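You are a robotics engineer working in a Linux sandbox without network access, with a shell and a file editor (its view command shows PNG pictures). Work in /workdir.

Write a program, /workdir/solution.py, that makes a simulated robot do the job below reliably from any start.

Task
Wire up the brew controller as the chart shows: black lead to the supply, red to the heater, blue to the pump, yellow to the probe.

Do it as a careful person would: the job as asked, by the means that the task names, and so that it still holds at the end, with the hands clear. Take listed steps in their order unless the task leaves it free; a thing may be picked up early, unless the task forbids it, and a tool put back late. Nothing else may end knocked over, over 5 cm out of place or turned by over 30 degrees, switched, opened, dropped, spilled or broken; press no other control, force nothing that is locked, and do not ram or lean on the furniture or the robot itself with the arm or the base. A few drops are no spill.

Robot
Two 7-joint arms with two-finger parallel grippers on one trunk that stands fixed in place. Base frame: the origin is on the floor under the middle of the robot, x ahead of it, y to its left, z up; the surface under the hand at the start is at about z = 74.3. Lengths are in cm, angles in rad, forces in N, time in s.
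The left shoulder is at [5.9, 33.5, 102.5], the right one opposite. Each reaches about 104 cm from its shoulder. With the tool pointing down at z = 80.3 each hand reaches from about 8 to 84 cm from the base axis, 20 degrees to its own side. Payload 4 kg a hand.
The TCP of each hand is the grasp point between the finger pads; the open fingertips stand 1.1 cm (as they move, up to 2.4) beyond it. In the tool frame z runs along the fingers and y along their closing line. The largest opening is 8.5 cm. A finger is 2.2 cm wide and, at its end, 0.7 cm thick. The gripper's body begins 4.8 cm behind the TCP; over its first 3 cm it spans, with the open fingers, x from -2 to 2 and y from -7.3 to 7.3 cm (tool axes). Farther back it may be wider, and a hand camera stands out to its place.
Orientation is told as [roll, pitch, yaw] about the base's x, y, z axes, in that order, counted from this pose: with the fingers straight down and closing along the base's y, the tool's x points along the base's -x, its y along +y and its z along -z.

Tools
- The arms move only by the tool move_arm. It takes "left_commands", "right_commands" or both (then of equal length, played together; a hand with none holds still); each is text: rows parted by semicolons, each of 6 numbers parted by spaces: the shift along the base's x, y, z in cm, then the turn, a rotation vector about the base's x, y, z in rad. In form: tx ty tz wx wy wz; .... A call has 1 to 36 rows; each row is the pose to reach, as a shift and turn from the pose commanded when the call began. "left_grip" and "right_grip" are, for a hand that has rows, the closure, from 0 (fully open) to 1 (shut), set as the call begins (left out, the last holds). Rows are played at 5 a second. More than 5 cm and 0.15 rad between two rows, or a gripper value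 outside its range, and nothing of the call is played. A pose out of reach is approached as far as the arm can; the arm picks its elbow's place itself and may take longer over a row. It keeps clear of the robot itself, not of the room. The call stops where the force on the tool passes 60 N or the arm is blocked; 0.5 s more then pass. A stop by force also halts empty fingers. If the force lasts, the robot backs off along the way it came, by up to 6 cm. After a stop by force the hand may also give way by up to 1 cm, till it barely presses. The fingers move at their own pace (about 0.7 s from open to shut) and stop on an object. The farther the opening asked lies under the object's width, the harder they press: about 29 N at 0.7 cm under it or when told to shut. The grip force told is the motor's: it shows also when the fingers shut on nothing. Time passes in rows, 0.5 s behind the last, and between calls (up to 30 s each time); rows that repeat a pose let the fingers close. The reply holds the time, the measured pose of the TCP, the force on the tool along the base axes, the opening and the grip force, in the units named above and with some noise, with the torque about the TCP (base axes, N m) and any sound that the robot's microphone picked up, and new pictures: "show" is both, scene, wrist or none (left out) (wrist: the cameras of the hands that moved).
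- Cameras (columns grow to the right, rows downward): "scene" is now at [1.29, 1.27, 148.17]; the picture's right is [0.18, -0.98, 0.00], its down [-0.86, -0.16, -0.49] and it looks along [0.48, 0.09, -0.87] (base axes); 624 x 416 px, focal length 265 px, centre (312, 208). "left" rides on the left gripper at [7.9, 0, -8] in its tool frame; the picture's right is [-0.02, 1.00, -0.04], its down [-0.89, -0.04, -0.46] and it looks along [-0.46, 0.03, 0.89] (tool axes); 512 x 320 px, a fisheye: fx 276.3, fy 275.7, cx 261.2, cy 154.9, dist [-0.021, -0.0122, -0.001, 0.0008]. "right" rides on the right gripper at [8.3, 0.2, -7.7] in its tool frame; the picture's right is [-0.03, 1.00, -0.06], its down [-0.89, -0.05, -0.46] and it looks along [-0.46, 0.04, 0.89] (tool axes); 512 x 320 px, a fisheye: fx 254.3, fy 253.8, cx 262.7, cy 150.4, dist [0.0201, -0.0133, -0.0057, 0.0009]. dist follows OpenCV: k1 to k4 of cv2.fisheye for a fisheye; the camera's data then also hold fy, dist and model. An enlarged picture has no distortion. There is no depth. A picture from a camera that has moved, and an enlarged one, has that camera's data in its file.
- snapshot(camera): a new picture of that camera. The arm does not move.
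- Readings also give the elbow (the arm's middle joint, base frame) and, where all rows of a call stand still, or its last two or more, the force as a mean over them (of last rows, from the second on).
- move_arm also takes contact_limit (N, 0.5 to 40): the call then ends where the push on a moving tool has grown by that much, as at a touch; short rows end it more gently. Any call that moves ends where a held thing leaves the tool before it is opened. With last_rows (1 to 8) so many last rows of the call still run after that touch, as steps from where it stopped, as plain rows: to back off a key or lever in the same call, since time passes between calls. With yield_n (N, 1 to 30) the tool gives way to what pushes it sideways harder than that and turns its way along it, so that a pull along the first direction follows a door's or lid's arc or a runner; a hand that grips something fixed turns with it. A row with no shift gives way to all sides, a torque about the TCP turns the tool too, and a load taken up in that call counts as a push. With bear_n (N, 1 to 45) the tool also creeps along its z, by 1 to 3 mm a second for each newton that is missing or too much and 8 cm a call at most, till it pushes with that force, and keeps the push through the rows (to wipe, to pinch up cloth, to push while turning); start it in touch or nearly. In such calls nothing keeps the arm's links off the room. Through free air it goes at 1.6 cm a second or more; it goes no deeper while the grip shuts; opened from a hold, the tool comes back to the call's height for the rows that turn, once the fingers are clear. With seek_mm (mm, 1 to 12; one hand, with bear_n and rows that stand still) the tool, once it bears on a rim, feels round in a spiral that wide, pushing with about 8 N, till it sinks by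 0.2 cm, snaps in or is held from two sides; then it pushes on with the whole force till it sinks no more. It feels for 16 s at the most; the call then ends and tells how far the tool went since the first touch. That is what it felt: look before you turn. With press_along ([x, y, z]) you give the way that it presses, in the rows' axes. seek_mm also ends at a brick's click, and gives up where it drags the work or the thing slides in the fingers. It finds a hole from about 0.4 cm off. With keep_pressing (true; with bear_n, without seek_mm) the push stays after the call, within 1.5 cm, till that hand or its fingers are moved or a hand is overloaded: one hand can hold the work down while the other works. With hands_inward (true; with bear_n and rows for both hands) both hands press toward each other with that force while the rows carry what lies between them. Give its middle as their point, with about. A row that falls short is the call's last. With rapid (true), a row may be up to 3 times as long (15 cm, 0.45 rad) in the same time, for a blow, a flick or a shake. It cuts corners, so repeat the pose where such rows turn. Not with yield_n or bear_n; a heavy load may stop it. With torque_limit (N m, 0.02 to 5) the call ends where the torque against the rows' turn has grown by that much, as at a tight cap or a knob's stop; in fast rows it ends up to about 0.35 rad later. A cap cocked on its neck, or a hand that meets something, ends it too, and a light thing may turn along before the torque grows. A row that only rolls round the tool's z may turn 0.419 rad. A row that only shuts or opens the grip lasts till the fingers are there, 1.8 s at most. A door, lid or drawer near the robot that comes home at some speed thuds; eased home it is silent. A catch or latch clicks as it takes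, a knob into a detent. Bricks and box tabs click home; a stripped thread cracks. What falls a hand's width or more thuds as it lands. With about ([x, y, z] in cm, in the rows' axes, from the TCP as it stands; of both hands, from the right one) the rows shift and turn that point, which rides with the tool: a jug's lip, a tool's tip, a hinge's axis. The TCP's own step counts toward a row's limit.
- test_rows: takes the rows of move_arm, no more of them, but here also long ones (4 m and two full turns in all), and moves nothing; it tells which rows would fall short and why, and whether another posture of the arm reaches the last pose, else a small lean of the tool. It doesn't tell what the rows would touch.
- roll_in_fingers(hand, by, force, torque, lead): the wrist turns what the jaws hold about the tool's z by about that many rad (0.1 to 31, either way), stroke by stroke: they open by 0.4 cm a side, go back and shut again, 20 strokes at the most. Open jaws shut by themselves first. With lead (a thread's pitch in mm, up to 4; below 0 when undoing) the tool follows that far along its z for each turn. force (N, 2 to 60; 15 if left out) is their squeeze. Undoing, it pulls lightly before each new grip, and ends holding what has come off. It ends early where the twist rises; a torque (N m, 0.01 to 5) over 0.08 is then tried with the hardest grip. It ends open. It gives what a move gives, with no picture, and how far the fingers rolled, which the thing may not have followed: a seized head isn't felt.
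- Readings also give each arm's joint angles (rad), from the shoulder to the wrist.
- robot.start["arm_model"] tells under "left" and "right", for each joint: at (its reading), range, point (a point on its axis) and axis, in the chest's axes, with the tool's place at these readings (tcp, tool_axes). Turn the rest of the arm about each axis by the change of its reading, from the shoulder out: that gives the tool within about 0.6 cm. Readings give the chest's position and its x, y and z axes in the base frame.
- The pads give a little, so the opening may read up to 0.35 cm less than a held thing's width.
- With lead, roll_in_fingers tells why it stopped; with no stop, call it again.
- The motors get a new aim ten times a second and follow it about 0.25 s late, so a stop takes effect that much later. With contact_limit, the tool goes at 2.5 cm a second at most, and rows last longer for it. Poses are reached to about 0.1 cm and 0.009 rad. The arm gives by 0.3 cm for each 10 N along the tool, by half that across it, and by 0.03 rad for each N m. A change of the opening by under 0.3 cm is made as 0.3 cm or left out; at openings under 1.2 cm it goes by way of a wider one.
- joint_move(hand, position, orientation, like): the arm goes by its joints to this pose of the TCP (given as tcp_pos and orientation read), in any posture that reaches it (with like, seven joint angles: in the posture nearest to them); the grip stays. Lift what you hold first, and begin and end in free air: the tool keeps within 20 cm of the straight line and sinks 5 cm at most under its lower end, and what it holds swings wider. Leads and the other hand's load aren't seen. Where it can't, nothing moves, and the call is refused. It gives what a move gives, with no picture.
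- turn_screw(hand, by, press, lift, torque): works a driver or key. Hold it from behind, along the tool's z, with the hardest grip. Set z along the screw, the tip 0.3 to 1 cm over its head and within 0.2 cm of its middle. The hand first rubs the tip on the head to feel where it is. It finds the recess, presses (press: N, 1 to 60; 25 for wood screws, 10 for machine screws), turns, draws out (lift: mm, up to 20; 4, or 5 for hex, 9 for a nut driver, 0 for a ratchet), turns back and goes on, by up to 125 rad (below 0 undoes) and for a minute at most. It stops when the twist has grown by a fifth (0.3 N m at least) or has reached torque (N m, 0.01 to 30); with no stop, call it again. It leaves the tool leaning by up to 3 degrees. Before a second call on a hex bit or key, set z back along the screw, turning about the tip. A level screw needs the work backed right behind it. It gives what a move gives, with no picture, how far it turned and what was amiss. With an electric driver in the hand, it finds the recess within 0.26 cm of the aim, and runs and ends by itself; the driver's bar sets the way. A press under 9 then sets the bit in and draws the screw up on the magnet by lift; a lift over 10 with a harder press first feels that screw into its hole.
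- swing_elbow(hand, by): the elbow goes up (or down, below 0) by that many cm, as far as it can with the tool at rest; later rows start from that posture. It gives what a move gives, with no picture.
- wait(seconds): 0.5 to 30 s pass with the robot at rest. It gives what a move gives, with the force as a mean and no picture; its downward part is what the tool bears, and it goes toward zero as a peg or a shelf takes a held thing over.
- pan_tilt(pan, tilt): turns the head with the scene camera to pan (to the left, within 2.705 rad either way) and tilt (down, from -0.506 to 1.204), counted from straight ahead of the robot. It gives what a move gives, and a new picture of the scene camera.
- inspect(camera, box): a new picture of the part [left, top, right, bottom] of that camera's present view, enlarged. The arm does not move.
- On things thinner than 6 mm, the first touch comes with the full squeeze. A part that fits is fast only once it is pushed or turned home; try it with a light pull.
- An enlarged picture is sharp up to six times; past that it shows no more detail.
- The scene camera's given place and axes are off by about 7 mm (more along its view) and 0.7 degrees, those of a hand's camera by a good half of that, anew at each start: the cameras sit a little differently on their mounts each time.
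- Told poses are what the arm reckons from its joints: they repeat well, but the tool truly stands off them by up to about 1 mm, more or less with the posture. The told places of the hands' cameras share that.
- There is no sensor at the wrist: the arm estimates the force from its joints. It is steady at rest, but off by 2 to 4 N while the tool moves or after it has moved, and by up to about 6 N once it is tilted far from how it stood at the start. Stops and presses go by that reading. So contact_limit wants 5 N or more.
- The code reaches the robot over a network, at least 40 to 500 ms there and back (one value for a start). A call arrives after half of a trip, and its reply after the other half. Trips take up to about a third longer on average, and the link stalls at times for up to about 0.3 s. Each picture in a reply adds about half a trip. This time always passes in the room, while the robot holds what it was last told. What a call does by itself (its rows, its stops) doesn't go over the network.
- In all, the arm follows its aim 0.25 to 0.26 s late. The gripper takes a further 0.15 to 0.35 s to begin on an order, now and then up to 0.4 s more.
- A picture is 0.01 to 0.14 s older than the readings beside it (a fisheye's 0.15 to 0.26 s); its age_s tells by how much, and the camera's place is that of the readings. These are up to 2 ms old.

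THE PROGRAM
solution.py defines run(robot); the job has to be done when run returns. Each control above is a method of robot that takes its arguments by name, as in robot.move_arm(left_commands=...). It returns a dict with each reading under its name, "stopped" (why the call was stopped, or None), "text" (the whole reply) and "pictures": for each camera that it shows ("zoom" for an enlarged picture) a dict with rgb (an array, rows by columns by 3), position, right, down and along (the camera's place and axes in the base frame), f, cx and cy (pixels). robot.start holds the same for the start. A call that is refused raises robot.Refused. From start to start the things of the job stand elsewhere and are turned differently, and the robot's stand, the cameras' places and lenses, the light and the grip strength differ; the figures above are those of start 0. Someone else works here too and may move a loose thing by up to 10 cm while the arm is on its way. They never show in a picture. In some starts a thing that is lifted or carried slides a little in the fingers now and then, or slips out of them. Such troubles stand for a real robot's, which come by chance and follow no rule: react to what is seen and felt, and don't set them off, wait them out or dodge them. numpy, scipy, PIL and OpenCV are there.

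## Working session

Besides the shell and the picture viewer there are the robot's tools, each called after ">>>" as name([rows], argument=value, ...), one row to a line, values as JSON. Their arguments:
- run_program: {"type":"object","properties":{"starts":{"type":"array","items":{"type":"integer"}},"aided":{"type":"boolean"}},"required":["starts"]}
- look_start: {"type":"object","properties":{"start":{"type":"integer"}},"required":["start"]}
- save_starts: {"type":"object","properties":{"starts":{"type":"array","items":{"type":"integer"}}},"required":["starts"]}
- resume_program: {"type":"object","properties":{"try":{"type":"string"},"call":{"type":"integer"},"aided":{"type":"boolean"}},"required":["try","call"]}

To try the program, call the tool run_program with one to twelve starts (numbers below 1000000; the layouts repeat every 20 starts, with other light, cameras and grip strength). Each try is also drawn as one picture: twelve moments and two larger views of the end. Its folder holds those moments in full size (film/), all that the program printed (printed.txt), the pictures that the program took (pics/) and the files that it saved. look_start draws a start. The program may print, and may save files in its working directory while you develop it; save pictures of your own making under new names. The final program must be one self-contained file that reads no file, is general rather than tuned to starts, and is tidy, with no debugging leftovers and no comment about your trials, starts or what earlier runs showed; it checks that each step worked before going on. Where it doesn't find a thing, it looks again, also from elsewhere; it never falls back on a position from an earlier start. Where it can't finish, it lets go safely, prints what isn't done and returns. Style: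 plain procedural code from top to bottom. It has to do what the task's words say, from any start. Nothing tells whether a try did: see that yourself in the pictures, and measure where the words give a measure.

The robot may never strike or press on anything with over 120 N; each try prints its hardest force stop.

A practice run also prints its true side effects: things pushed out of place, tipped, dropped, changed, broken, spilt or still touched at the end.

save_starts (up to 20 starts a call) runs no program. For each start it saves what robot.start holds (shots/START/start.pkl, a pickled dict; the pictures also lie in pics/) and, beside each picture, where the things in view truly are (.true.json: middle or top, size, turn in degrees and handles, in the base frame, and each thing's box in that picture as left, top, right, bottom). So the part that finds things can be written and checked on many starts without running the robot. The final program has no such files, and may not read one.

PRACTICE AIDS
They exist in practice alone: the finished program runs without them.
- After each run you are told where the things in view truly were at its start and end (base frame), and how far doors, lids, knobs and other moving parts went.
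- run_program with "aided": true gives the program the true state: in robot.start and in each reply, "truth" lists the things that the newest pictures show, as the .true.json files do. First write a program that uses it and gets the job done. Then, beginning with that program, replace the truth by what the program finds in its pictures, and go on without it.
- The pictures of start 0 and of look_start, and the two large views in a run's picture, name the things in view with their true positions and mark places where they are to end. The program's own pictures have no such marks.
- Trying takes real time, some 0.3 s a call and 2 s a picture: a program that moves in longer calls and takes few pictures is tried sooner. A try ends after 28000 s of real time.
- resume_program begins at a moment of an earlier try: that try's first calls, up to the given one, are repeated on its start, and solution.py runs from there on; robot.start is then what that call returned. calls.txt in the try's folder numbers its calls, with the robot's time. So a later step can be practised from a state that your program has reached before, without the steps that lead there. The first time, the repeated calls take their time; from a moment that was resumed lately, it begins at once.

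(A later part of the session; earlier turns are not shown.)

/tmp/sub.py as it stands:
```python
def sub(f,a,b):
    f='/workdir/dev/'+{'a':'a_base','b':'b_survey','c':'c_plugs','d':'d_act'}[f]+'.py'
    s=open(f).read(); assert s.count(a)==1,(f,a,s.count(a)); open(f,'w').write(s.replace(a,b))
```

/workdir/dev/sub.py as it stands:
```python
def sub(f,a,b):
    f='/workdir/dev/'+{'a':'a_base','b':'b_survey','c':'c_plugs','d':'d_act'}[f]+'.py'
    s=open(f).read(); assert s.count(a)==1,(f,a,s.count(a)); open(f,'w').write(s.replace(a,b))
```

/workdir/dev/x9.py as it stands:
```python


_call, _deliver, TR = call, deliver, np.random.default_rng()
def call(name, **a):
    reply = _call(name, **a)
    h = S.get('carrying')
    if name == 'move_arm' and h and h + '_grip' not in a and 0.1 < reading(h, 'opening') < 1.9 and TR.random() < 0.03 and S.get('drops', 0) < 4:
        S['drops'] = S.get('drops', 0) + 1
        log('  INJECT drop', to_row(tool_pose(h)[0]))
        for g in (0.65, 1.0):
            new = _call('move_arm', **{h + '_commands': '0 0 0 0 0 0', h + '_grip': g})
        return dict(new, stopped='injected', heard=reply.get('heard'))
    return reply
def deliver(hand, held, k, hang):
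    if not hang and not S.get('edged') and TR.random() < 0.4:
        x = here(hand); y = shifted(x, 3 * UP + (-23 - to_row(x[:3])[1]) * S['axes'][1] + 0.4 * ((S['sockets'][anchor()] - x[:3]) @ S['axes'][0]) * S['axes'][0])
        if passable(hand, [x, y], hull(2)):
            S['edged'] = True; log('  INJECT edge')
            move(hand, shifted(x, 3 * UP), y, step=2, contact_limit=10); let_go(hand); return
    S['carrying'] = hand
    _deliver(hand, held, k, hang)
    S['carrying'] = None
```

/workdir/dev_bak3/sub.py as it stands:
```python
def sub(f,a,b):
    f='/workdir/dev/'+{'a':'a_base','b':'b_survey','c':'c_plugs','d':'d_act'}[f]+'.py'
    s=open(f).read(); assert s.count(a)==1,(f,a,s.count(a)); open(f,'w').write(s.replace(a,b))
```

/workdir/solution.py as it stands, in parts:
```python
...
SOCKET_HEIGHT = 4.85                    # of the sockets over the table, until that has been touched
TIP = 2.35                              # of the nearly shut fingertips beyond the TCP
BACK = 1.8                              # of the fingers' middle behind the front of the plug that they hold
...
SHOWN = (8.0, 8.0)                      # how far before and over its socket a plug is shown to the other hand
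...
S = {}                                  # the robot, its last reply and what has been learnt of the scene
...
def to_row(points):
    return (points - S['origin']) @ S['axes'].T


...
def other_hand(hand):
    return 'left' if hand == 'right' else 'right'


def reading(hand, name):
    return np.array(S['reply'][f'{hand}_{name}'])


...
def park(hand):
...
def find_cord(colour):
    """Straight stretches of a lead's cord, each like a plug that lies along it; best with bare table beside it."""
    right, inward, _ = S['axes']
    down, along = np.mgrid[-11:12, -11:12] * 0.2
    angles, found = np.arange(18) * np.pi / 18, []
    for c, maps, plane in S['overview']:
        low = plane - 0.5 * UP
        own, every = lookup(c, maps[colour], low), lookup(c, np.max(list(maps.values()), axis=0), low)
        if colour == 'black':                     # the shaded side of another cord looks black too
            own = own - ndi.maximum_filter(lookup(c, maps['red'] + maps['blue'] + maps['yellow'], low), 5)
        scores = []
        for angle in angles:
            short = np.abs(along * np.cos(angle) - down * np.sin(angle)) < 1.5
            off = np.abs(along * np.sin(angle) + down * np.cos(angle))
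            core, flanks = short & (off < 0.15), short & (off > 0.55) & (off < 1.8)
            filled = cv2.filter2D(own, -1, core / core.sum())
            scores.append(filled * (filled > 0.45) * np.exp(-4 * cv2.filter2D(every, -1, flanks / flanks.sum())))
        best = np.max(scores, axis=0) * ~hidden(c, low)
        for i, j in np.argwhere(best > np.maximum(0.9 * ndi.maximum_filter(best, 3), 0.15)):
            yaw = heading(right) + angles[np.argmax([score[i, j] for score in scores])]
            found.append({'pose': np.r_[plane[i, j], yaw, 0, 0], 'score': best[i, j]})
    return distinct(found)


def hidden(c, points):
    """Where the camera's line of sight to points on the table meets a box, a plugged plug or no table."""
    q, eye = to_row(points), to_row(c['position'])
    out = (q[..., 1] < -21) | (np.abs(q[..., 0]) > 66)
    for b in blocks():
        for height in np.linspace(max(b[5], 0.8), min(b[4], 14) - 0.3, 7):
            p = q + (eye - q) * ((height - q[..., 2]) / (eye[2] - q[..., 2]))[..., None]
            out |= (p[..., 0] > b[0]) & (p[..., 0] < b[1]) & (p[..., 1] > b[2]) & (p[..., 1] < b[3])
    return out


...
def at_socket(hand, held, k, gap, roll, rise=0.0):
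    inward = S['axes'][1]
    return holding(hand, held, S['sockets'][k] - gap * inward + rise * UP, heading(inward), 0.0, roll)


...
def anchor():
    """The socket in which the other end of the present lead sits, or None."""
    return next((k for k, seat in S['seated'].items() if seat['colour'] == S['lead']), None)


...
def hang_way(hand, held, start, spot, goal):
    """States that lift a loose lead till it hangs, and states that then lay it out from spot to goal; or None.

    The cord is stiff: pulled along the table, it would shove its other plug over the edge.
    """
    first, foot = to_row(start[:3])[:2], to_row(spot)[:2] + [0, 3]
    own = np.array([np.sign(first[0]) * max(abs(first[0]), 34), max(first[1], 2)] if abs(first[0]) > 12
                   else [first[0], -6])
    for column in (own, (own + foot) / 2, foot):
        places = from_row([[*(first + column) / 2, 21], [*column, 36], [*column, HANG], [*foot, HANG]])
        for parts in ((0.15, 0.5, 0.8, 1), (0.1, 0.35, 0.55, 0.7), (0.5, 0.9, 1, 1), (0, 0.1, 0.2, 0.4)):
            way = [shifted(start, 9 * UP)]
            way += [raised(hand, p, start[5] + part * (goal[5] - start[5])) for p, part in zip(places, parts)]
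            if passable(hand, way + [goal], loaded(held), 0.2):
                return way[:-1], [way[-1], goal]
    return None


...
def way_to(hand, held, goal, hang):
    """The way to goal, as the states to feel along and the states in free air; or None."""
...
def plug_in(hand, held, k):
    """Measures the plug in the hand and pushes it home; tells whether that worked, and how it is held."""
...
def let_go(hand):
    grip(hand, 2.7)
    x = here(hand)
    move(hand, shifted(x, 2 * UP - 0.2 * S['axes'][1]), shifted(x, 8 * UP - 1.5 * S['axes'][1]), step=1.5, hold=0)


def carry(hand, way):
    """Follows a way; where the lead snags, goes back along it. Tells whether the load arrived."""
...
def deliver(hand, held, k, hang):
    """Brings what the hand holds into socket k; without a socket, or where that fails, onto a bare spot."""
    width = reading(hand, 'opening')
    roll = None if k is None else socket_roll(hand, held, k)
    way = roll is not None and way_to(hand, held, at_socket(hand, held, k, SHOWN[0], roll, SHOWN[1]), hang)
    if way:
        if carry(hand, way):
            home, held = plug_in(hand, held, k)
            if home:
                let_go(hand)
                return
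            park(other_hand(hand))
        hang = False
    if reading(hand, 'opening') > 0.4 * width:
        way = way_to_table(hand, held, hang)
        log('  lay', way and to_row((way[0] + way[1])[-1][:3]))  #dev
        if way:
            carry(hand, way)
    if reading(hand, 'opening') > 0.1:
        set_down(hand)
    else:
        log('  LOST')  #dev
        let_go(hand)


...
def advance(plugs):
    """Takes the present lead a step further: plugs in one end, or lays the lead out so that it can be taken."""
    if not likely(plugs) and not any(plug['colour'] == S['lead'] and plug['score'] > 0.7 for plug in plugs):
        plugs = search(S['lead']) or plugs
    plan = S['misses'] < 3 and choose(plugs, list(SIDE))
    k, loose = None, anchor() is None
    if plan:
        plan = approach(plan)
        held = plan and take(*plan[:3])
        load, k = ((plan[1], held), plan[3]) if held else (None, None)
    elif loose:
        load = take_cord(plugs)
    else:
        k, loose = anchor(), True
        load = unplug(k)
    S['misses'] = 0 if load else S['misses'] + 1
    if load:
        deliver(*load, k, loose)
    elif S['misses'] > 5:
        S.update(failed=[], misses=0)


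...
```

```bash
cd /workdir && ./build >/dev/null; ./odd 033 700 | sed -E 's/\|search [^|]*/|S/g; s/ \|T [0-9]+//; s/!! move_arm None //g; s/^(#[0-9]+@[0-9]+ \w+ \[[^]]*\]) \[(\([^)]*\))?[^|]*/\1 \2/' | cut -c1-300 | awk '{k=$0; sub(/^#[0-9]+@[0-9]+/,"",k); if(k!=p) print; p=k}'
```

```text
== runs/033_start401
#1@66 black [0] ([9.79, -15.9 ], 0.94)|plan [9.67 -16.21] -1.05 0.97 right 0 |touch -0.24 |width 1.83 -0.09 |width 1.8 0.31 |width 1.8 -0.09 |INJECT edge
#2@87 black [0] |S|S|S|S|S|S|pop |landing [24. -8.] |side -0.01 0.06 0.05 0.6 |INJECT drop [-2.57 -3.59 6.68] |[-0.06 -0.04] slipped 0.85/1 max 1 |LOST |POSTURE right
#3@132 black [0, 3] ([13.04, -12.45], 0.94)|plan [13.11 -12.66] -0.86 0.94 right 3 |touch -0.26 |width 1.52 -0.11 |landing [16. -8.] |side 0.27 0.0 -0.01 0.61 |INJECT drop [-2.51 -3.63 6.77] |[0.03 -0.03] slipped 0.88/0 max 0 |LOST
#11@393 yellow [4] ([44.37, -2.73], 0.8)|plan [44.55 -2.99] -0.69 0.94 right 4 |touch -0.29 |width 1.52 -0.14 |side 0.18 0.02 -0.01 0.58 |INJECT drop [2.5 -4.68 6.6 ] |[0.02 -0.1 ] slipped 1.34/-1 max -1 |LOST
#12@424 yellow [4] ([1.2 , -5.03], 0.87)|plan [1.45 -5.62] 1.0 0.89 right o2.8 f1 t0.3 r-0.15 4 |touch -0.24 |width 1.55 -0.09 |side 0.14 0.94 0.56 0.42 |[0.01 -0.01] slipped -0.51/18 max 23 |side -0.74 0.95 0.94 0.34 |[-0.02 -0.01] slipped -0.50/4 max 4 |side -0.68 1.0 0.96 0.35 |[-0.06 0.02] slipp
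== runs/033_start407
#0@32 black [0, 3] ([30.9, 1.9], 0.88)|plan [30.81 1.65] -2.93 0.8 right o2.2 f-1 t0.3 r-0.15 3 |touch 0.23 |width 1.51 0.38 |landing [30. -5.5] |INJECT drop [-2.44 -10.53 15.46] |LOST
#1@61 black [0, 3] ([26.07, -7.14], 0.95)|plan [25.95 -7.23] -1.06 0.95 right 3 |touch -0.03 |width 1.51 0.12 |landing [24. -10.] |side 0.11 -0.0 -0.01 0.56 |[-0.01 0.06] home 0.07/11 max 11 |POSTURE right
#2@93 black [0] ([20.38, -13.05], 0.95)|plan [20.26 -13.15] -1.51 0.97 right 0 |touch -0.03 |width 1.51 0.12 |INJECT edge |thud
#3@109 black [0] |S|S|S|S|S|S|pop |landing [-36. -5.5] |!felt |lay [4. -9.5 8.9] |!felt |thud, thud |POSTURE right
#4@144 black [0, 3] |S|S|S|S|S|S|pinch [-20.8 -21.] 0.25 left o2.0 f1 t0.0 r0 |touch -1.06 |width 0.0 -1.06
#5@171 black [0, 3] |S|S|S|POSTURE left |S|S|S|pinch [-32. -21.] 0.24 left o2.0 f1 t0.0 r0 |touch 0.01 |width 0.0 0.01
#6@198 black [0, 3] |S|S|S|S|S|S|pinch [25.2 -21.] 0.24 right o2.0 f1 t0.0 r0 |touch 0.02 |width 0.0 0.02 |POSTURE right
#7@223 black [0, 3] |S|S|S|S|S|S|pinch [17.2 -21.] 0.24 right o2.0 f1 t0.0 r0 |touch -0.53 |width 0.0 -0.53
#8@249 black [0, 3] |S|S|S|POSTURE left |S|S|S|pinch [20. -21.] 0.22 right o2.0 f1 t0.0 r0 |touch -0.54 |width 0.0 -0.54 |POSTURE right
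#9@275 black [0, 3] |S|S|S|S|S|S|pinch [-13.2 -21.] 0.21 left o2.0 f1 t0.0 r0 |touch -0.56 |width 0.0 -0.56
#10@302 black [0, 3] |S|S|S|S|S|S|pinch [-21. -21.] 0.26 left o2.0 f1 t0.0 r0 |touch -1.06 |width 0.0 -1.06
#11@328 black [0, 3] |S|S|S|POSTURE left |S|S|S|pinch [-32.2 -21.] 0.25 left o2.0 f1 t0.0 r0 |POSTURE right |touch -0.53 |width 0.0 -0.53
#12@356 black [0, 3] |S|S|S|S|S|S|pinch [25.2 -21.] 0.26 right o2.0 f1 t0.0 r0 |touch 0.01 |width 0.0 0.01
#13@381 black [0, 3] |S|S|S|S|S|S|pinch [18. -21.] 0.24 right o2.0 f1 t0.0 r0 |touch -0.54 |width 0.0 -0.54 |POSTURE right
#14@406 black [0, 3] |S|S|S|POSTURE left |S|S|S|pinch [16.4 -21.] 0.22 right o2.0 f1 t0.0 r0 |touch -0.54 |width 0.0 -0.54
#15@433 red [1, 5] ([-43.66, 5.45], 0.95)|plan [-43.56 5.21] -0.06 0.97 left 1 |touch -0.03 |width 1.51 0.12 |landing [-48. -0.] |side 0.13 0.11 -0.08 0.41 |INJECT drop [-14.3 -3.16 6.74] |[-0.02 -0.1 ] home 0.32/10 max 12
#17@497 blue [2, 6] ([-33.61, -0.35], 0.98)|plan [-28.74 3.58] -2.37 0.96 left 2 |touch -0.03 |width 1.51 0.12 |landing [-42. -3.] |INJECT drop [-31.73 4.29 21.05] |thud |LOST
#20@586 yellow [4, 7] ([32.85, 7.15], 0.91)|plan [32.75 6.98] -0.06 0.95 right 7 |touch -0.01 |width 1.51 0.14 |landing [54. 3.] |side 0.11 0.04 -0.09 0.52 |INJECT drop [21.48 -3.31 6.96] |[0.06 -0.03] home -0.17/19 max 26
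END [1, 2, 4, 5, 6, 7] 1531.2
== runs/033_start409
#0@32 black [0, 3] ([25.14, -6.13], 0.95)|plan [31.66 -7.9] -3.1 0.92 right o2.8 f-1 t0.3 r0 3 |touch -0.09 |width 1.51 0.06 |landing [32. -5.5] |INJECT drop [-2.48 -10.51 14.88] |NO SIDE VIEW |[-0. 0.02] slipped 0.80/-0 max 0 |LOST
#1@60 black [0, 3] ([21.93, -6.76], 0.93)|plan [21.89 -6.9] -0.44 0.95 right 3 |touch -0.11 |width 1.51 0.04 |landing [24. -8.] |INJECT drop [24.03 -4.99 51.07] |thud |LOST |POSTURE right
#3@117 black [0] ([11.94, -12.43], 0.94)|plan [11.89 -12.69] -0.51 0.97 right 0 |touch -0.09 |width 1.68 0.06 |side 0.11 0.15 -0.02 0.6 |INJECT drop [-21.47 -3.07 6.68] |[0.05 -0.08] home -0.02/21 max 23
#7@252 blue [6] ([-29.71, -10.45], 0.95)|plan [-29.49 -10.63] 1.14 0.97 left 6 |touch -0.13 |width 1.51 0.02 |INJECT edge |POSTURE left
#8@268 blue [6] |S|S|S|S|S|S|pop |landing [28. -8.] |side -0.11 -0.04 -0.05 0.59 |INJECT drop [-7.42 -2.58 6.78] |[0.06 0.08] home 0.02/13 max 14
== runs/033_start414
#0@34 black [0, 3] ([33.26, 1.8 ], 0.94)|plan [33.41 1.65] 3.04 0.88 right o2.8 f-1 t0.3 r0 3 |touch -0.16 |width 1.56 -0.01 |landing [32. -5.5] |INJECT drop [-2.59 -10.49 14.84] |thud |LOST
#1@54 black [0, 3] ([-2.14, -8.97], 0.94)|plan [-2.05 -9.18] 0.38 0.94 right 3 |touch -0.17 |width 1.56 -0.02 |landing [24. -8.] |side 0.02 0.24 0.11 0.58 |INJECT drop [-2.55 -2.8 6.47] |[-0.01 -0.01] home 0.12/18 max 18
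#2@89 black [0] ([17.35, -12.45], 0.94)|plan [17.35 -12.63] -1.02 0.94 right 0 |touch -0.13 |width 1.56 0.02 |side -0.04 0.09 0.01 0.59 |INJECT drop [-21.48 -3.14 6.71] |INJECT drop [-21.49 -2.47 6.88] |[-0.02 -0.01] home 0.14/2 max 26
#4@161 red [5] ([-38.76, -9.16], 0.94)|plan [-38.74 -9.27] 0.84 0.95 left 5 |touch -0.18 |width 1.56 -0.03 |INJECT edge |thud |POSTURE left
#5@176 red [5] |S|S|S|S|S|S|pop |landing [20. -8.] |side -0.04 -0.01 -0.12 0.61 |[0.04 -0.12] home 0.02/9 max 9
#6@225 red [5] ([12.9 , -10.71], 0.95)|plan [12.95 -11.01] -1.06 0.94 right 5 |touch -0.16 |width 1.76 -0.01 |side -0.1 0.21 -0.07 0.58 |[0.04 -0.06] home 0.25/15 max 15 |POSTURE right
#10@354 yellow [4] ([44.65, -4.27], 0.88)|plan [44.88 -4.23] -0.73 0.9 right 4 |touch -0.15 |width 1.56 0.0 |side -0.12 0.02 -0.0 0.62 |[-0.03 -0.04] home 0.10/13 max 17 |POSTURE right
```

```bash
cd /workdir && grep -A22 'None pop' runs/033_start407/log.txt | sed -E 's/  +/ /g; s/err \[[^]]*\]//' | cut -c1-170 | head -19; grep -h -B1 -A1 'as much as' runs/032_start307/log.txt runs/032_start312/log.txt runs/030_start108/log.txt| grep -A1 'as much as' | grep ' to ' | sed -E 's/  +/ /g' | awk '{ if ($0 !~ /open (2\.|1\.9)/) print }' | cut -c1-200
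```

```text
 !! move_arm None pop
 landing [-36. -5.5 0.78]
 right to [-2.5 -6.22 16. ] [-0.04 -0.31 3.01]  F [-0.4 0.7 -1.1] open 1.51 t 356.3
 right to [-2.5 -6.11 21. ] [ 0.19 -0.29 3.01]  F [ 1.2 0.9 -1.7] open 1.51 t 358.9
 right to [-2.5 -6. 36. ] [ 0.19 -0.29 3.01]  F [-0.2 0.1 -1.9] open 1.51 t 365.5
 !! move_arm stopped in row 6 (right hand): the force on the tool changed by as much as was asked; the commanded pose now lies on the row's line, as far along as the tool
 right to [-2.5 -6. 51. ] [ 0.3 -0.46 3.01]  F [ 0.2 -0.1 -0.6] open 1.51 t 370.4
 right to [-2.5 -6.22 10. ] [-0.04 -0.31 3.01]  F [0.3 0.6 0.6] open 1.51 t 385.5
 lay [ 4. -9.5 8.9]
 right to [-2.62 -6.15 14.64] [-0.04 -0.31 3.01]  F [ 0.1 0.5 -1.3] open 1.51 t 388.1
 right to [ 3.63 -9.31 14.64] [-0.04 -0.29 3.01]  F [-0.9 0.4 -1. ] open 1.51 t 391.5
 right to [ 4. -9.5 8.9] [-0.04 -0.28 3.01]  F [-0.2 0. 0.6] open 1.51 t 394.4
 !! move_arm stopped in row 9 (right hand): the force on the tool changed by as much as was asked; the commanded pose now lies on the row's line, as far along as the tool
 right to [ 4.03 -9.53 2.45] [-0.04 -0.28 3. ]  F [1.1 0.4 1.1] open 1.51 t 397.6
 !! move_arm None thud, thud
 right to [ 4.02 -11.03 11.52] [-0.04 -0.28 3. ]  F [-0.5 0.4 -2. ] open 2.69 t 400.8
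 MARK round 144
 right to [ 65.01 -20.46 32.03] [0. 0. 2.24]  F [ 0.5 0.1 -1.1] open 2.69 t 405.4
 POSTURE right
 right to [51.95 2.26 2.45] [-0.02 -0.15 3. ] err [ 0.02 -0.07 0.42 0. 0. 0. ] F [-0.9 0.7 4.7] open 0.23 t 272.5
 right to [-0.35 -8.93 2.45] [ 0.15 -0.1 4.1 ] err [ 0.02 0.1 0.89 0. 0. -0. ] F [2.1 0.3 3.4] open 1.51 t 155.7
 left to [-37.16 -2.91 2.45] [-0.15 0.21 0.6 ] err [-0.06 0. 0.48 0. 0. 0. ] F [1. 0.6 1.1] open 1.48 t 467.5
```

```bash
cd /workdir && python3 - <<'E'
exec(open('dev/sub.py').read())
sub('c',"best = np.max(scores, axis=0) * ~hidden(c, low)","best = np.max(scores, axis=0) * ~hidden(c, low) * (to_row(low)[..., 1] > EDGE + 1)")
sub('c',"out = (q[..., 1] < -21)","out = (q[..., 1] < EDGE - 1.5)")
sub('a',"TIP = 2.35 ","EDGE = -19.5                            # where the table ends before the sockets\nTIP = 2.35 ")
sub('d','''    for column in (own, (own + foot) / 2, foot):
''','''    outside = [np.array([first[0], EDGE - 2.5])] if S['unseen'] else []   # a plug that dangles would hook the edge
    for column in outside + [own, (own + foot) / 2, foot]:
''')
sub('d','''    way = roll is not None and way_to(hand, held, at_socket(hand, held, k, SHOWN[0], roll, SHOWN[1]), hang)
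    if way:
        if carry(hand, way):
            home, held = plug_in(hand, held, k)
            if home:
                let_go(hand)
                return
            park(other_hand(hand))
        hang = False
''','''    for _ in range(1 + hang):                     # a lead that snags as it is lifted is brought in low
        way = (roll is not None and reading(hand, 'opening') > 1.2
               and way_to(hand, held, at_socket(hand, held, k, SHOWN[0], roll, SHOWN[1]), hang))
        if not way:
            break
        hang = False
        if carry(hand, way):
            home, held = plug_in(hand, held, k)
            if home:
                let_go(hand)
                return
            park(other_hand(hand))
            break
''')
sub('d','''    k, loose = None, anchor() is None
''','''    k, loose = None, anchor() is None
    S['unseen'] = not loose and not any(plug['colour'] == S['lead'] and plug['score'] > 0.7 for plug in plugs)
''')
E
sed -i 's/TR.random() < 0.03 and/TR.random() < 0.01 and/; s/not S.get(.edged.) and TR.random() < 0.4/S.get("edged") != S["lead"] and TR.random() < 0.8/; s/S\[.edged.\] = True/S["edged"] = S["lead"]/' dev/x9.py; cat $(cat dev/LIB) dev/x9.py > solution.py; python3 -m py_compile solution.py; grep -B3 POSTURE runs/033_start414/log.txt runs/032_start3{06,09,12,15}/log.txt | grep -A1 -B0 ' to \[' | sed -E 's/  +/ /g; s/runs.0//; s/.log.txt.//; s/F \[.*//' | grep -B1 POST | grep -v '^--' | cut -c1-150 | head -24
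```

```text
33_start414 left to [-71.86 -22.61 31.85] [0. 0. 4.04] err [-0.07 0.03 -0.03 0. 0. 0. ] 
33_start414 POSTURE left
33_start414 right to [ 59.72 -33.21 31.85] [0. 0. 2.24] err [-0.03 0.03 0.06 0. 0.01 -0. ] 
33_start414 POSTURE right
33_start414 left to [-71.34 -22.92 32.41] [0. 0. 4.04] err [ 0. -0.02 -0.04 0. -0. -0. ] 
33_start414 POSTURE left
33_start414 right to [ 60.19 -34.07 32.41] [0. 0. 2.24] err [ 0.03 0. -0.02 -0. 0. -0. ] 
33_start414 POSTURE right
33_start414 right to [ 60.19 -34.07 32.41] [0. 0. 2.24] err [-0.01 -0.06 0.05 0. -0.01 -0. ] 
33_start414 POSTURE right
32_start306 left to [-62.21 -43.34 31.85] [0. 0. 4.04] err [ 0.06 -0.07 -0.09 0. -0. 0. ] 
32_start306 POSTURE left
32_start306 left to [-62.12 -42.7 31.96] [0. 0. 4.04] err [-0.01 0.01 -0.04 0. 0. -0. ] 
32_start306 POSTURE left
32_start309 left to [-63.88 -45.62 31.85] [0. 0. 4.04] err [-0.06 0.03 -0.02 0. -0. 0. ] 
32_start309 POSTURE left
32_start309 right to [ 63.6 -14.41 32.93] [0. 0. 2.24] err [-0.01 -0.02 -0.02 0. -0. 0. ] 
32_start309 POSTURE right
32_start312 left to [-45.96 -21.53 31.75] [0. 0. 4.04] err [ 0.01 0.02 -0.02 0. -0. -0. ] 
32_start312 POSTURE left
32_start312 right to [ 81.74 -54.93 31.75] [0. 0. 2.24] err [-0.05 0.01 -0.06 0. 0. -0. ] 
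32_start312 POSTURE right
32_start315 left to [-61.79 -14.38 31.85] [0. 0. 4.04] err [-0.06 0.08 -0.06 -0.01 0. 0. ] 
32_start315 POSTURE left
```

>>> run_program(starts=[427,415,412], aided=true)

```text
start 427: the program ran to its end; ended at 1307 s after 516 calls; force stops 0; side effects: none; picture: runs/034_start427/film.png
truly, at the start (base frame, cm): black lead middle [71.6, -32.4, 74.4]; black plug middle [58.7, -32.3, 74.9], turned -79.0 degrees; black plug middle [58.7, -35.1, 74.9], turned -87.0 degrees; red lead middle [57.2, 42.3, 74.4]; red plug middle [66.8, 43.6, 74.9], turned -117.0 degrees; red plug middle [72.1, 38.1, 74.9], turned -100.0 degrees; blue lead middle [78.0, 32.8, 74.4]; blue plug middle [65.1, 28.9, 74.9], turned -67.0 degrees; blue plug middle [68.5, 23.6, 74.9], turned -55.0 degrees; yellow lead middle [49.7, -36.6, 74.4]; yellow plug middle [63.8, -37.5, 74.9], turned -99.0 degrees; yellow plug middle [57.9, -47.9, 74.9], turned -138.0 degrees
truly, at the end (base frame, cm): black lead middle [49.6, 9.9, 76.7]; black plug middle [62.5, 17.2, 78.8], turned -98.0 degrees; black plug middle [59.8, -1.6, 78.9], turned 82.0 degrees; red lead middle [50.4, 0.7, 76.6]; red plug middle [58.4, -11.4, 78.9], turned -99.0 degrees; red plug middle [61.5, 10.0, 78.9], turned -97.0 degrees; blue lead middle [49.4, -6.5, 76.6]; blue plug middle [60.4, 3.3, 78.9], turned 82.0 degrees; blue plug middle [57.7, -18.4, 78.9], turned 81.0 degrees; yellow lead middle [47.8, -14.5, 76.6]; yellow plug middle [56.8, -25.4, 78.9], turned -98.0 degrees; yellow plug middle [59.3, -6.6, 78.9], turned -98.0 degrees

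start 415: the program ran to its end; ended at 1232 s after 499 calls; force stops 0; side effects: none; picture: runs/034_start415/film.png
truly, at the start (base frame, cm): black lead middle [71.7, -25.8, 75.1]; black plug middle [58.6, -27.2, 75.6], turned -80.0 degrees; black plug middle [59.4, -29.0, 75.6], turned -87.0 degrees; red lead middle [63.0, 41.2, 75.3]; red plug middle [75.1, 46.1, 75.6], turned -54.0 degrees; red plug middle [74.7, 41.5, 75.6], turned -44.0 degrees; blue lead middle [61.2, 36.3, 75.1]; blue plug middle [51.8, 36.0, 75.6], turned -91.0 degrees; blue plug middle [48.8, 33.9, 75.6], turned -103.0 degrees; yellow lead middle [59.3, -32.0, 75.2]; yellow plug middle [72.4, -32.3, 75.6], turned -125.0 degrees; yellow plug middle [71.3, -34.5, 75.6], turned -111.0 degrees
truly, at the end (base frame, cm): black lead middle [40.6, 16.0, 76.7]; black plug middle [53.5, 8.9, 79.7], turned -83.0 degrees; black plug middle [50.8, 27.6, 79.6], turned 98.0 degrees; red lead middle [44.1, 9.0, 77.6]; red plug middle [51.8, 20.6, 79.7], turned -81.0 degrees; red plug middle [54.9, -1.2, 79.6], turned 35.0 degrees; blue lead middle [44.3, 3.9, 79.1]; blue plug middle [52.7, 13.9, 79.7], turned 99.0 degrees; blue plug middle [56.0, -7.9, 79.6], turned 97.0 degrees; yellow lead middle [46.2, -7.6, 77.9]; yellow plug middle [54.5, 3.9, 79.7], turned -82.0 degrees; yellow plug middle [57.2, -14.9, 79.7], turned -83.0 degrees

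start 412: the program ran to its end; ended at 2011 s after 863 calls; force stops 0; side effects: none; picture: runs/034_start412/film.png
truly, at the start (base frame, cm): black lead middle [80.6, -3.0, 74.7]; black plug middle [68.7, 2.0, 75.2], turned -96.0 degrees; black plug middle [67.2, -3.6, 75.2], turned -118.0 degrees; red lead middle [47.7, 76.7, 74.7]; red plug middle [61.2, 75.0, 75.2], turned -104.0 degrees; red plug middle [58.9, 70.9, 75.2], turned -114.0 degrees; blue lead middle [62.4, 61.1, 74.7]; blue plug middle [48.7, 60.6, 75.2], turned -82.0 degrees; blue plug middle [50.8, 56.6, 75.2], turned -90.0 degrees; yellow lead middle [74.9, -10.7, 74.8]; yellow plug middle [82.4, -1.0, 75.2], turned -68.0 degrees; yellow plug middle [90.0, -7.7, 75.2], turned -69.0 degrees
truly, at the end (base frame, cm): black lead middle [48.2, 36.3, 76.8]; black plug middle [57.6, 47.3, 79.1], turned -75.0 degrees; black plug middle [62.2, 28.9, 79.2], turned -106.0 degrees; red lead middle [52.4, 26.1, 77.5]; red plug middle [64.7, 19.3, 79.2], turned 114.0 degrees; red plug middle [59.4, 40.4, 79.2], turned -74.0 degrees; blue lead middle [52.4, 20.7, 76.7]; blue plug middle [66.6, 12.5, 79.2], turned 105.0 degrees; blue plug middle [61.0, 33.7, 79.2], turned 105.0 degrees; yellow lead middle [56.0, 12.3, 77.0]; yellow plug middle [68.6, 5.8, 79.2], turned -76.0 degrees; yellow plug middle [63.7, 24.1, 79.2], turned -75.0 degrees
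```

```bash
cd /workdir && ./build && ./odd 034 | head -120; cat build
```

```text
1477 solution.py
== runs/034_start412
#1@63 black [0] [([25.61, -6.76], 0.94)] 172.1 |plan [25.58 -6.97] -1.01 0.95 left 0 |T 90 |touch -0.13 |width 1.52 0.02 |INJECT edge |!! move_arm None thud
#2@78 black [0] [] 207.4 |search [-12. -10.] left [] |search [12. -10.] left [] |search [-38. -8.] left [(blue, [-32.14, -5.71,], 0.95), (blue, [-36.53, -6.72,], 0.95), (red, [-43.85, 5.93,], 0.95)] |search [-34. 11.] left [(red, [-43.89, 5.8 ,], 0.96), (red, [-47.29, 9.14,], 0.96)] |search [38. -8.] right [(yellow, [29.33, 1.22,], 0.94)] |search [34. 11.] right [(yellow, [29.49, 1.15,], 0.94), (yellow, [39.29, 14.57
#3@121 black [0] [] 300.5 |search [-12. -10.] left [] |search [12. -10.] left [] |search [-38. -8.] left [(blue, [-32.03, -5.73,], 0.95), (blue, [-36.49, -6.71,], 0.95), (red, [-43.84, 5.93,], 0.95)] |search [-34. 11.] left [(red, [-47.26, 9.16,], 0.96), (red, [-43.87, 5.83,], 0.96)] |search [38. -8.] right [(yellow, [29.36, 1.23,], 0.94)] |search [34. 11.] right [(yellow, [29.47, 1.16,], 0.94), (yellow, [39.27, 14.5
#4@163 black [0] [] 394.1 |search [-12. -10.] left [] |search [12. -10.] left [] |search [-38. -8.] left [(blue, [-32.16, -5.7 ,], 0.95), (blue, [-36.45, -6.75,], 0.95), (red, [-43.86, 5.93,], 0.95)] |search [-34. 11.] left [(red, [-47.3 , 9.13,], 0.96), (red, [-43.89, 5.8 ,], 0.96)] |search [38. -8.] right [(yellow, [29.34, 1.23,], 0.94)] |search [34. 11.] right [(yellow, [39.29, 14.56,], 0.94), (yellow, [29.46, 1.1
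#5@206 black [0] [] 487.9 |search [-12. -10.] left [] |search [12. -10.] left [] |search [-38. -8.] left [(blue, [-32.18, -5.66,], 0.95), (blue, [-36.54, -6.73,], 0.95), (red, [-43.99, 5.87,], 0.95)] |search [-34. 11.] left [(red, [-43.88, 5.8 ,], 0.96), (red, [-47.28, 9.12,], 0.96)] |search [38. -8.] right [(yellow, [29.3 , 1.27,], 0.94)] |search [34. 11.] right [(yellow, [29.46, 1.11,], 0.94), (yellow, [39.26, 14.5
#6@253 black [0] [] 586.7 |search [-12. -10.] left [] |search [12. -10.] left [] |search [-38. -8.] left [(blue, [-32.16, -5.73,], 0.95), (blue, [-36.47, -6.75,], 0.95), (red, [-43.87, 5.93,], 0.95)] |search [-34. 11.] left [(red, [-43.86, 5.8 ,], 0.96), (red, [-47.27, 9.12,], 0.96)] |POSTURE left |search [38. -8.] right [(yellow, [29.34, 1.21,], 0.94)] |search [34. 11.] right [(yellow, [29.48, 1.15,], 0.94), (yellow
#7@299 black [0] [] 685.6 |search [-12. -10.] left [] |search [12. -10.] left [] |search [-38. -8.] left [(blue, [-32.16, -5.71,], 0.95), (blue, [-36.46, -6.74,], 0.95), (red, [-43.85, 5.94,], 0.95)] |search [-34. 11.] left [(red, [-47.31, 9.13,], 0.96), (red, [-43.9 , 5.81,], 0.95)] |search [38. -8.] right [(yellow, [29.3 , 1.27,], 0.94)] |search [34. 11.] right [(yellow, [29.47, 1.16,], 0.94), (yellow, [39.29, 14.5
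#8@341 black [0] [] 777.8 |search [-12. -10.] left [] |search [12. -10.] left [] |search [-38. -8.] left [(blue, [-32.15, -5.72,], 0.95), (blue, [-36.52, -6.74,], 0.95), (red, [-43.84, 5.91,], 0.95)] |search [-34. 11.] left [(red, [-43.9 , 5.79,], 0.96), (red, [-47.3 , 9.12,], 0.96)] |search [38. -8.] right [(yellow, [29.31, 1.26,], 0.94)] |search [34. 11.] right [(yellow, [29.47, 1.15,], 0.94), (yellow, [39.29, 14.5
#9@382 black [0, 3] [([-2.03, -2.64], 0.71)] 870.9 |plan [-1.99 -2.55] 0.47 0.89 left o2.8 f1 t0.54 r0 3 |T 89 |touch -0.14 |width 1.52 0.01 |landing [-32. -5.5] |side -0.06 0.2 0.01 0.54 |[0.08 0.07] home 0.02/11 max 11 |POSTURE left
#10@415 black [0] [([-24.57, -8.42], 0.94)] 963.2 |plan [-24.31 -8.59] 0.9 0.96 left 0 |T 90 |touch -0.12 |width 1.73 0.03 |INJECT drop [-21.55 -10.34 14.88] |!! move_arm None thud |LOST
#11@434 black [0] [([-22.73, -6.79], 0.96)] 993.0 |plan [-22.62 -6.94] 0.51 0.96 left 0 |T 90 |touch -0.13 |width 1.68 0.02 |side 0.18 0.12 0.0 0.63 |[-0.02 -0.01] home 0.03/9 max 10 |INJECT drop [-21.53 -2.58 6.72]
#13@500 red [5] [([-41.48, -13.37], 0.94)] 1140.0 |plan [-41.3 -13.34] 1.09 0.95 left 5 |T 90 |touch -0.12 |width 1.52 0.03 |INJECT edge
#14@515 red [5] [] 1168.5 |search [-12. -10.] left [(red, [-9.9 , -19.42,], 0.67)] |plan [-9.9 -19.42] -3.1 0.67 left o2.8 f-1 t0.3 r0 5
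#15@523 red [5] [] 1183.3 |search [-12. -10.] left [(red, [-9.87, -19.38,], 0.67)] |!! move_arm None pop |landing [20. -8.] |side 0.01 -0.07 0.01 0.59 |[0.01 0.02] home 0.00/12 max 12 |POSTURE left
#18@621 blue [6] [([-29.68, -12.89], 0.95)] 1431.8 |plan [-29.47 -12.85] 1.18 0.97 left 6 |T 90 |touch -0.12 |width 1.52 0.03 |INJECT edge |!! move_arm None thud
#19@636 blue [6] [] 1459.6 |search [-12. -10.] left [] |search [12. -10.] left [] |search [-38. -8.] left [] |search [-34. 11.] left [] |search [38. -8.] right [(yellow, [29.27, 1.27,], 0.94)] |search [34. 11.] right [(yellow, [29.51, 1.14,], 0.94), (yellow, [39.32, 14.55,], 0.94)] |!! move_arm None pop |landing [26. -8.] |side 0.11 -0.15 0.01 0.62 |[0.04 0.04] home 0.01/15 max 17
#22@750 yellow [4] [([44.43, -2.3 ], 0.9)] 1740.5 |plan [44.37 -2.61] -0.67 0.94 right o2.8 f1 t0.42 r0 4 |T 90 |touch -0.11 |width 1.52 0.04 |INJECT edge |!! move_arm None thud |POSTURE right
#23@765 yellow [4] [] 1779.3 |search [12. -10.] left [(yellow, [20.98, -19.44,], 0.68)] |plan [20.98 -19.44] -3.1 0.68 left 4
#24@774 yellow [4] [] 1798.9 |search [12. -10.] left [] |search [38. -8.] right [] |search [34. 11.] right [] |search [-12. -10.] left [] |search [-34. 11.] left [] |search [-38. -8.] left [] |!! move_arm None pop |landing [46. 3.] |side 0.05 -0.03 -0.06 0.57 |[-0.02 -0.02] home -0.08/13 max 18
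== runs/034_start415
#0@34 black [0, 3] [([33.82, -2.05], 0.68)] 99.4 |plan [33.89 -2.1] -3.13 0.64 right o2.8 f-1 t0.3 r0 3 |T 90 |touch 1.37
#1@43 black [0, 3] [([33.81, -2.06], 0.68)] 119.3 |plan [33.92 -2.08] -3.12 0.63 right o2.8 f-1 t0.3 r0 3 |T 90 |touch 1.38
#2@53 black [0, 3] [([33.82, -2.05], 0.68)] 136.1 |search [34. 11.] right [(yellow, [42.89, 9.66,], 0.94), (yellow, [40.88, 11. ,], 0.91), (black, [33.91, -2.04,], 0.68)] |pinch [33.4 4.] 0.99 right o2.0 f1 t0.0 r0 |touch -0.13 |width 0.36 -0.13 |landing [14. -8.] |lay [48. -0.43 8.55]
#4@107 black [0] [([27.03, -9. ], 0.91)] 294.6 |plan [26.96 -9.24] -1.13 0.94 right 0 |T 90 |touch -0.18 |width 1.56 -0.03 |INJECT edge |!! move_arm None thud
#5@123 black [0] [] 327.8 |search [-12. -10.] left [] |search [12. -10.] right [] |search [-38. -8.] left [(blue, [-29.5 , 0.54,], 0.95), (blue, [-28.11, -2.69,], 0.95)] |search [38. -8.] right [] |search [-34. 11.] left [(red, [-36.31, 25.21,], 0.95), (blue, [-29.54, 0.41,], 0.95), (blue, [-28.13, -2.75,], 0.93), (red, [-31.84, 24.22,], 0.93)] |search [34. 11.] right [(yellow, [42.88, 9.64,], 0.94), (yellow, [40.71,
#9@267 blue [2, 6] [([-28.01, -2.6 ], 0.93), ([-29.6 , 0.66], 0.93)] 696.5 |plan [-29.67 0.47] 3.01 0.97 left o2.8 f1 t0.3 r0.28 2 |T 90 |touch -0.08 |width 1.64 0.07 |landing [-42. -5.5] |side 0.08 0.02 -0.01 0.73 |INJECT drop [-7.73 -3.01 6.93] |[-0.07 0.05] home -0.30/19 max 21
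#10@305 blue [6] [([-26.64, -9.92], 0.97)] 786.9 |plan [-26.66 -10.05] 0.62 0.96 left 6 |T 90 |touch -0.17 |width 1.56 -0.02 |INJECT drop [-18.96 -10.76 14.84] |LOST |POSTURE left
#13@397 yellow [4] [([45.25, -5.49], 0.85), ([31.45, -15.86], 0.74)] 993.5 |plan [45.14 -5.86] -0.95 0.94 right 4 |T 99 |touch -0.2 |width 1.56 -0.05 |INJECT edge |!! move_arm None thud
#14@412 yellow [4] [] 1026.0 |search [12. -10.] right [] |search [38. -8.] right [] |search [34. 11.] right [] |search [-12. -10.] left [] |search [-34. 11.] left [] |search [-38. -8.] left [] |POSTURE left |!! move_arm None pop |landing [46. 3.] |side -0.0 0.01 0.0 0.61 |[-0.04 0. ] home 0.07/19 max 22
== runs/034_start427
#0@32 black [0, 3] [([28.18, 1.41], 0.93), ([30.95, 1.9 ], 0.89)] 89.4 |plan [30.88 1.76] -2.91 0.78 right o2.2 f-1 t0.3 r-0.15 3 |T 90 |touch 0.12 |width 1.52 0.27 |landing [30. -5.5] |side -0.0 -0.01 -0.02 0.65 |INJECT drop [-2.5 -3.04 7.26] |[-0.01 0.04] home -0.09/12 max 16
#1@70 black [0] [([25.3 , -7.97], 0.94)] 192.5 |plan [25.08 -8.14] -0.99 0.95 right 0 |T 90 |touch -0.13 |width 1.52 0.02 |INJECT edge |!! move_arm None thud
#2@86 black [0] [] 225.6 |search [-12. -10.] left [] |search [12. -10.] right [] |search [-38. -8.] left [(red, [-48.28, -0.52,], 0.95), (red, [-43.54, 5.62,], 0.95), (blue, [-33.43, -0.51,], 0.93), (blue, [-28.3 , 3.84,], 0.93)] |search [-34. 11.] left [(red, [-48.4 , -0.68,], 0.97), (blue, [-28.48, 3.67,], 0.95), (red, [-43.65, 5.49,], 0.95), (blue, [-33.42, -0.55,], 0.95)] |search [38. -8.] right [(yellow, [32.66,
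#7@259 blue [6] [([-36.03, -8.41], 0.95)] 669.9 |plan [-35.48 -8.57] 1.25 0.99 left 6 |T 90 |touch -0.1 |width 1.68 0.05 |INJECT edge |POSTURE left
#8@274 blue [6] [] 704.8 |search [-12. -10.] left [] |search [12. -10.] right [] |search [-38. -8.] left [] |search [-34. 11.] left [] |search [38. -8.] right [(yellow, [32.67, 7.47,], 0.95), (yellow, [43.6 , 2.91,], 0.95)] |search [34. 11.] right [(yellow, [43.53, 2.66,], 0.95), (yellow, [32.7 , 7.05,], 0.95)] |!! move_arm None pop |landing [28. -8.] |INJECT drop [28.05 -5. 50.99] |!! move_arm None thud |LOST
#9@309 blue [2, 6] [([35.31, -6.19], 0.88), ([33.62, -4.27], 0.86)] 803.0 |pinch [27.4 -4.] 0.97 right o2.0 f1 t0.0 r0 |touch -0.11 |width 0.32 -0.11 |landing [54. -3.] |lay [22. -8.43 8.55]
#11@361 blue [2] [([43.08, -10.67], 0.94)] 949.1 |plan [42.68 -10.81] -1.09 0.97 right 2 |T 90 |touch -0.13 |width 1.52 0.02 |side 0.28 -0.05 -0.02 0.66 |INJECT drop [-7.46 -3.62 6.86] |[0.02 -0.02] slipped 0.84/0 max 0 |LOST |POSTURE right
#12@389 blue [2] [([-6.7 , -4.62], 0.85)] 1026.5 |plan [-6.52 -5.] 0.91 0.96 left o2.8 f1 t0.3 r-0.28 2 |T 63 |touch -0.01 |width 1.52 0.14 |side 0.1 0.73 0.45 0.56 |[0.02 0.01] home -0.01/13 max 13 |POSTURE left
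#14@457 yellow [4] [([47.47, -2.64], 0.9)] 1192.3 |plan [47.23 -2.71] -0.87 0.96 right 4 |T 90 |touch -0.15 |width 1.52 0.0 |INJECT drop [24.04 -9.36 14.87] |!! move_arm None thud |LOST
#!/bin/bash
# build [final] : makes solution.py from the parts; 'final' strips the #dev lines
cd /workdir; cat $(cat dev/LIB) > solution.py
if [ "$1" = final ]; then grep -v '#dev$' solution.py | cat -s > /tmp/s.py; python3 - <<'P'
import re
s=open('/workdir/solution.py').read()
s=''.join(l for l in s.splitlines(True) if not l.rstrip().endswith('#dev'))
open('/workdir/solution.py','w').write(re.sub(r'\n{4,}','\n\n\n',s))
P
fi
python3 -m py_compile solution.py && wc -l solution.py
```

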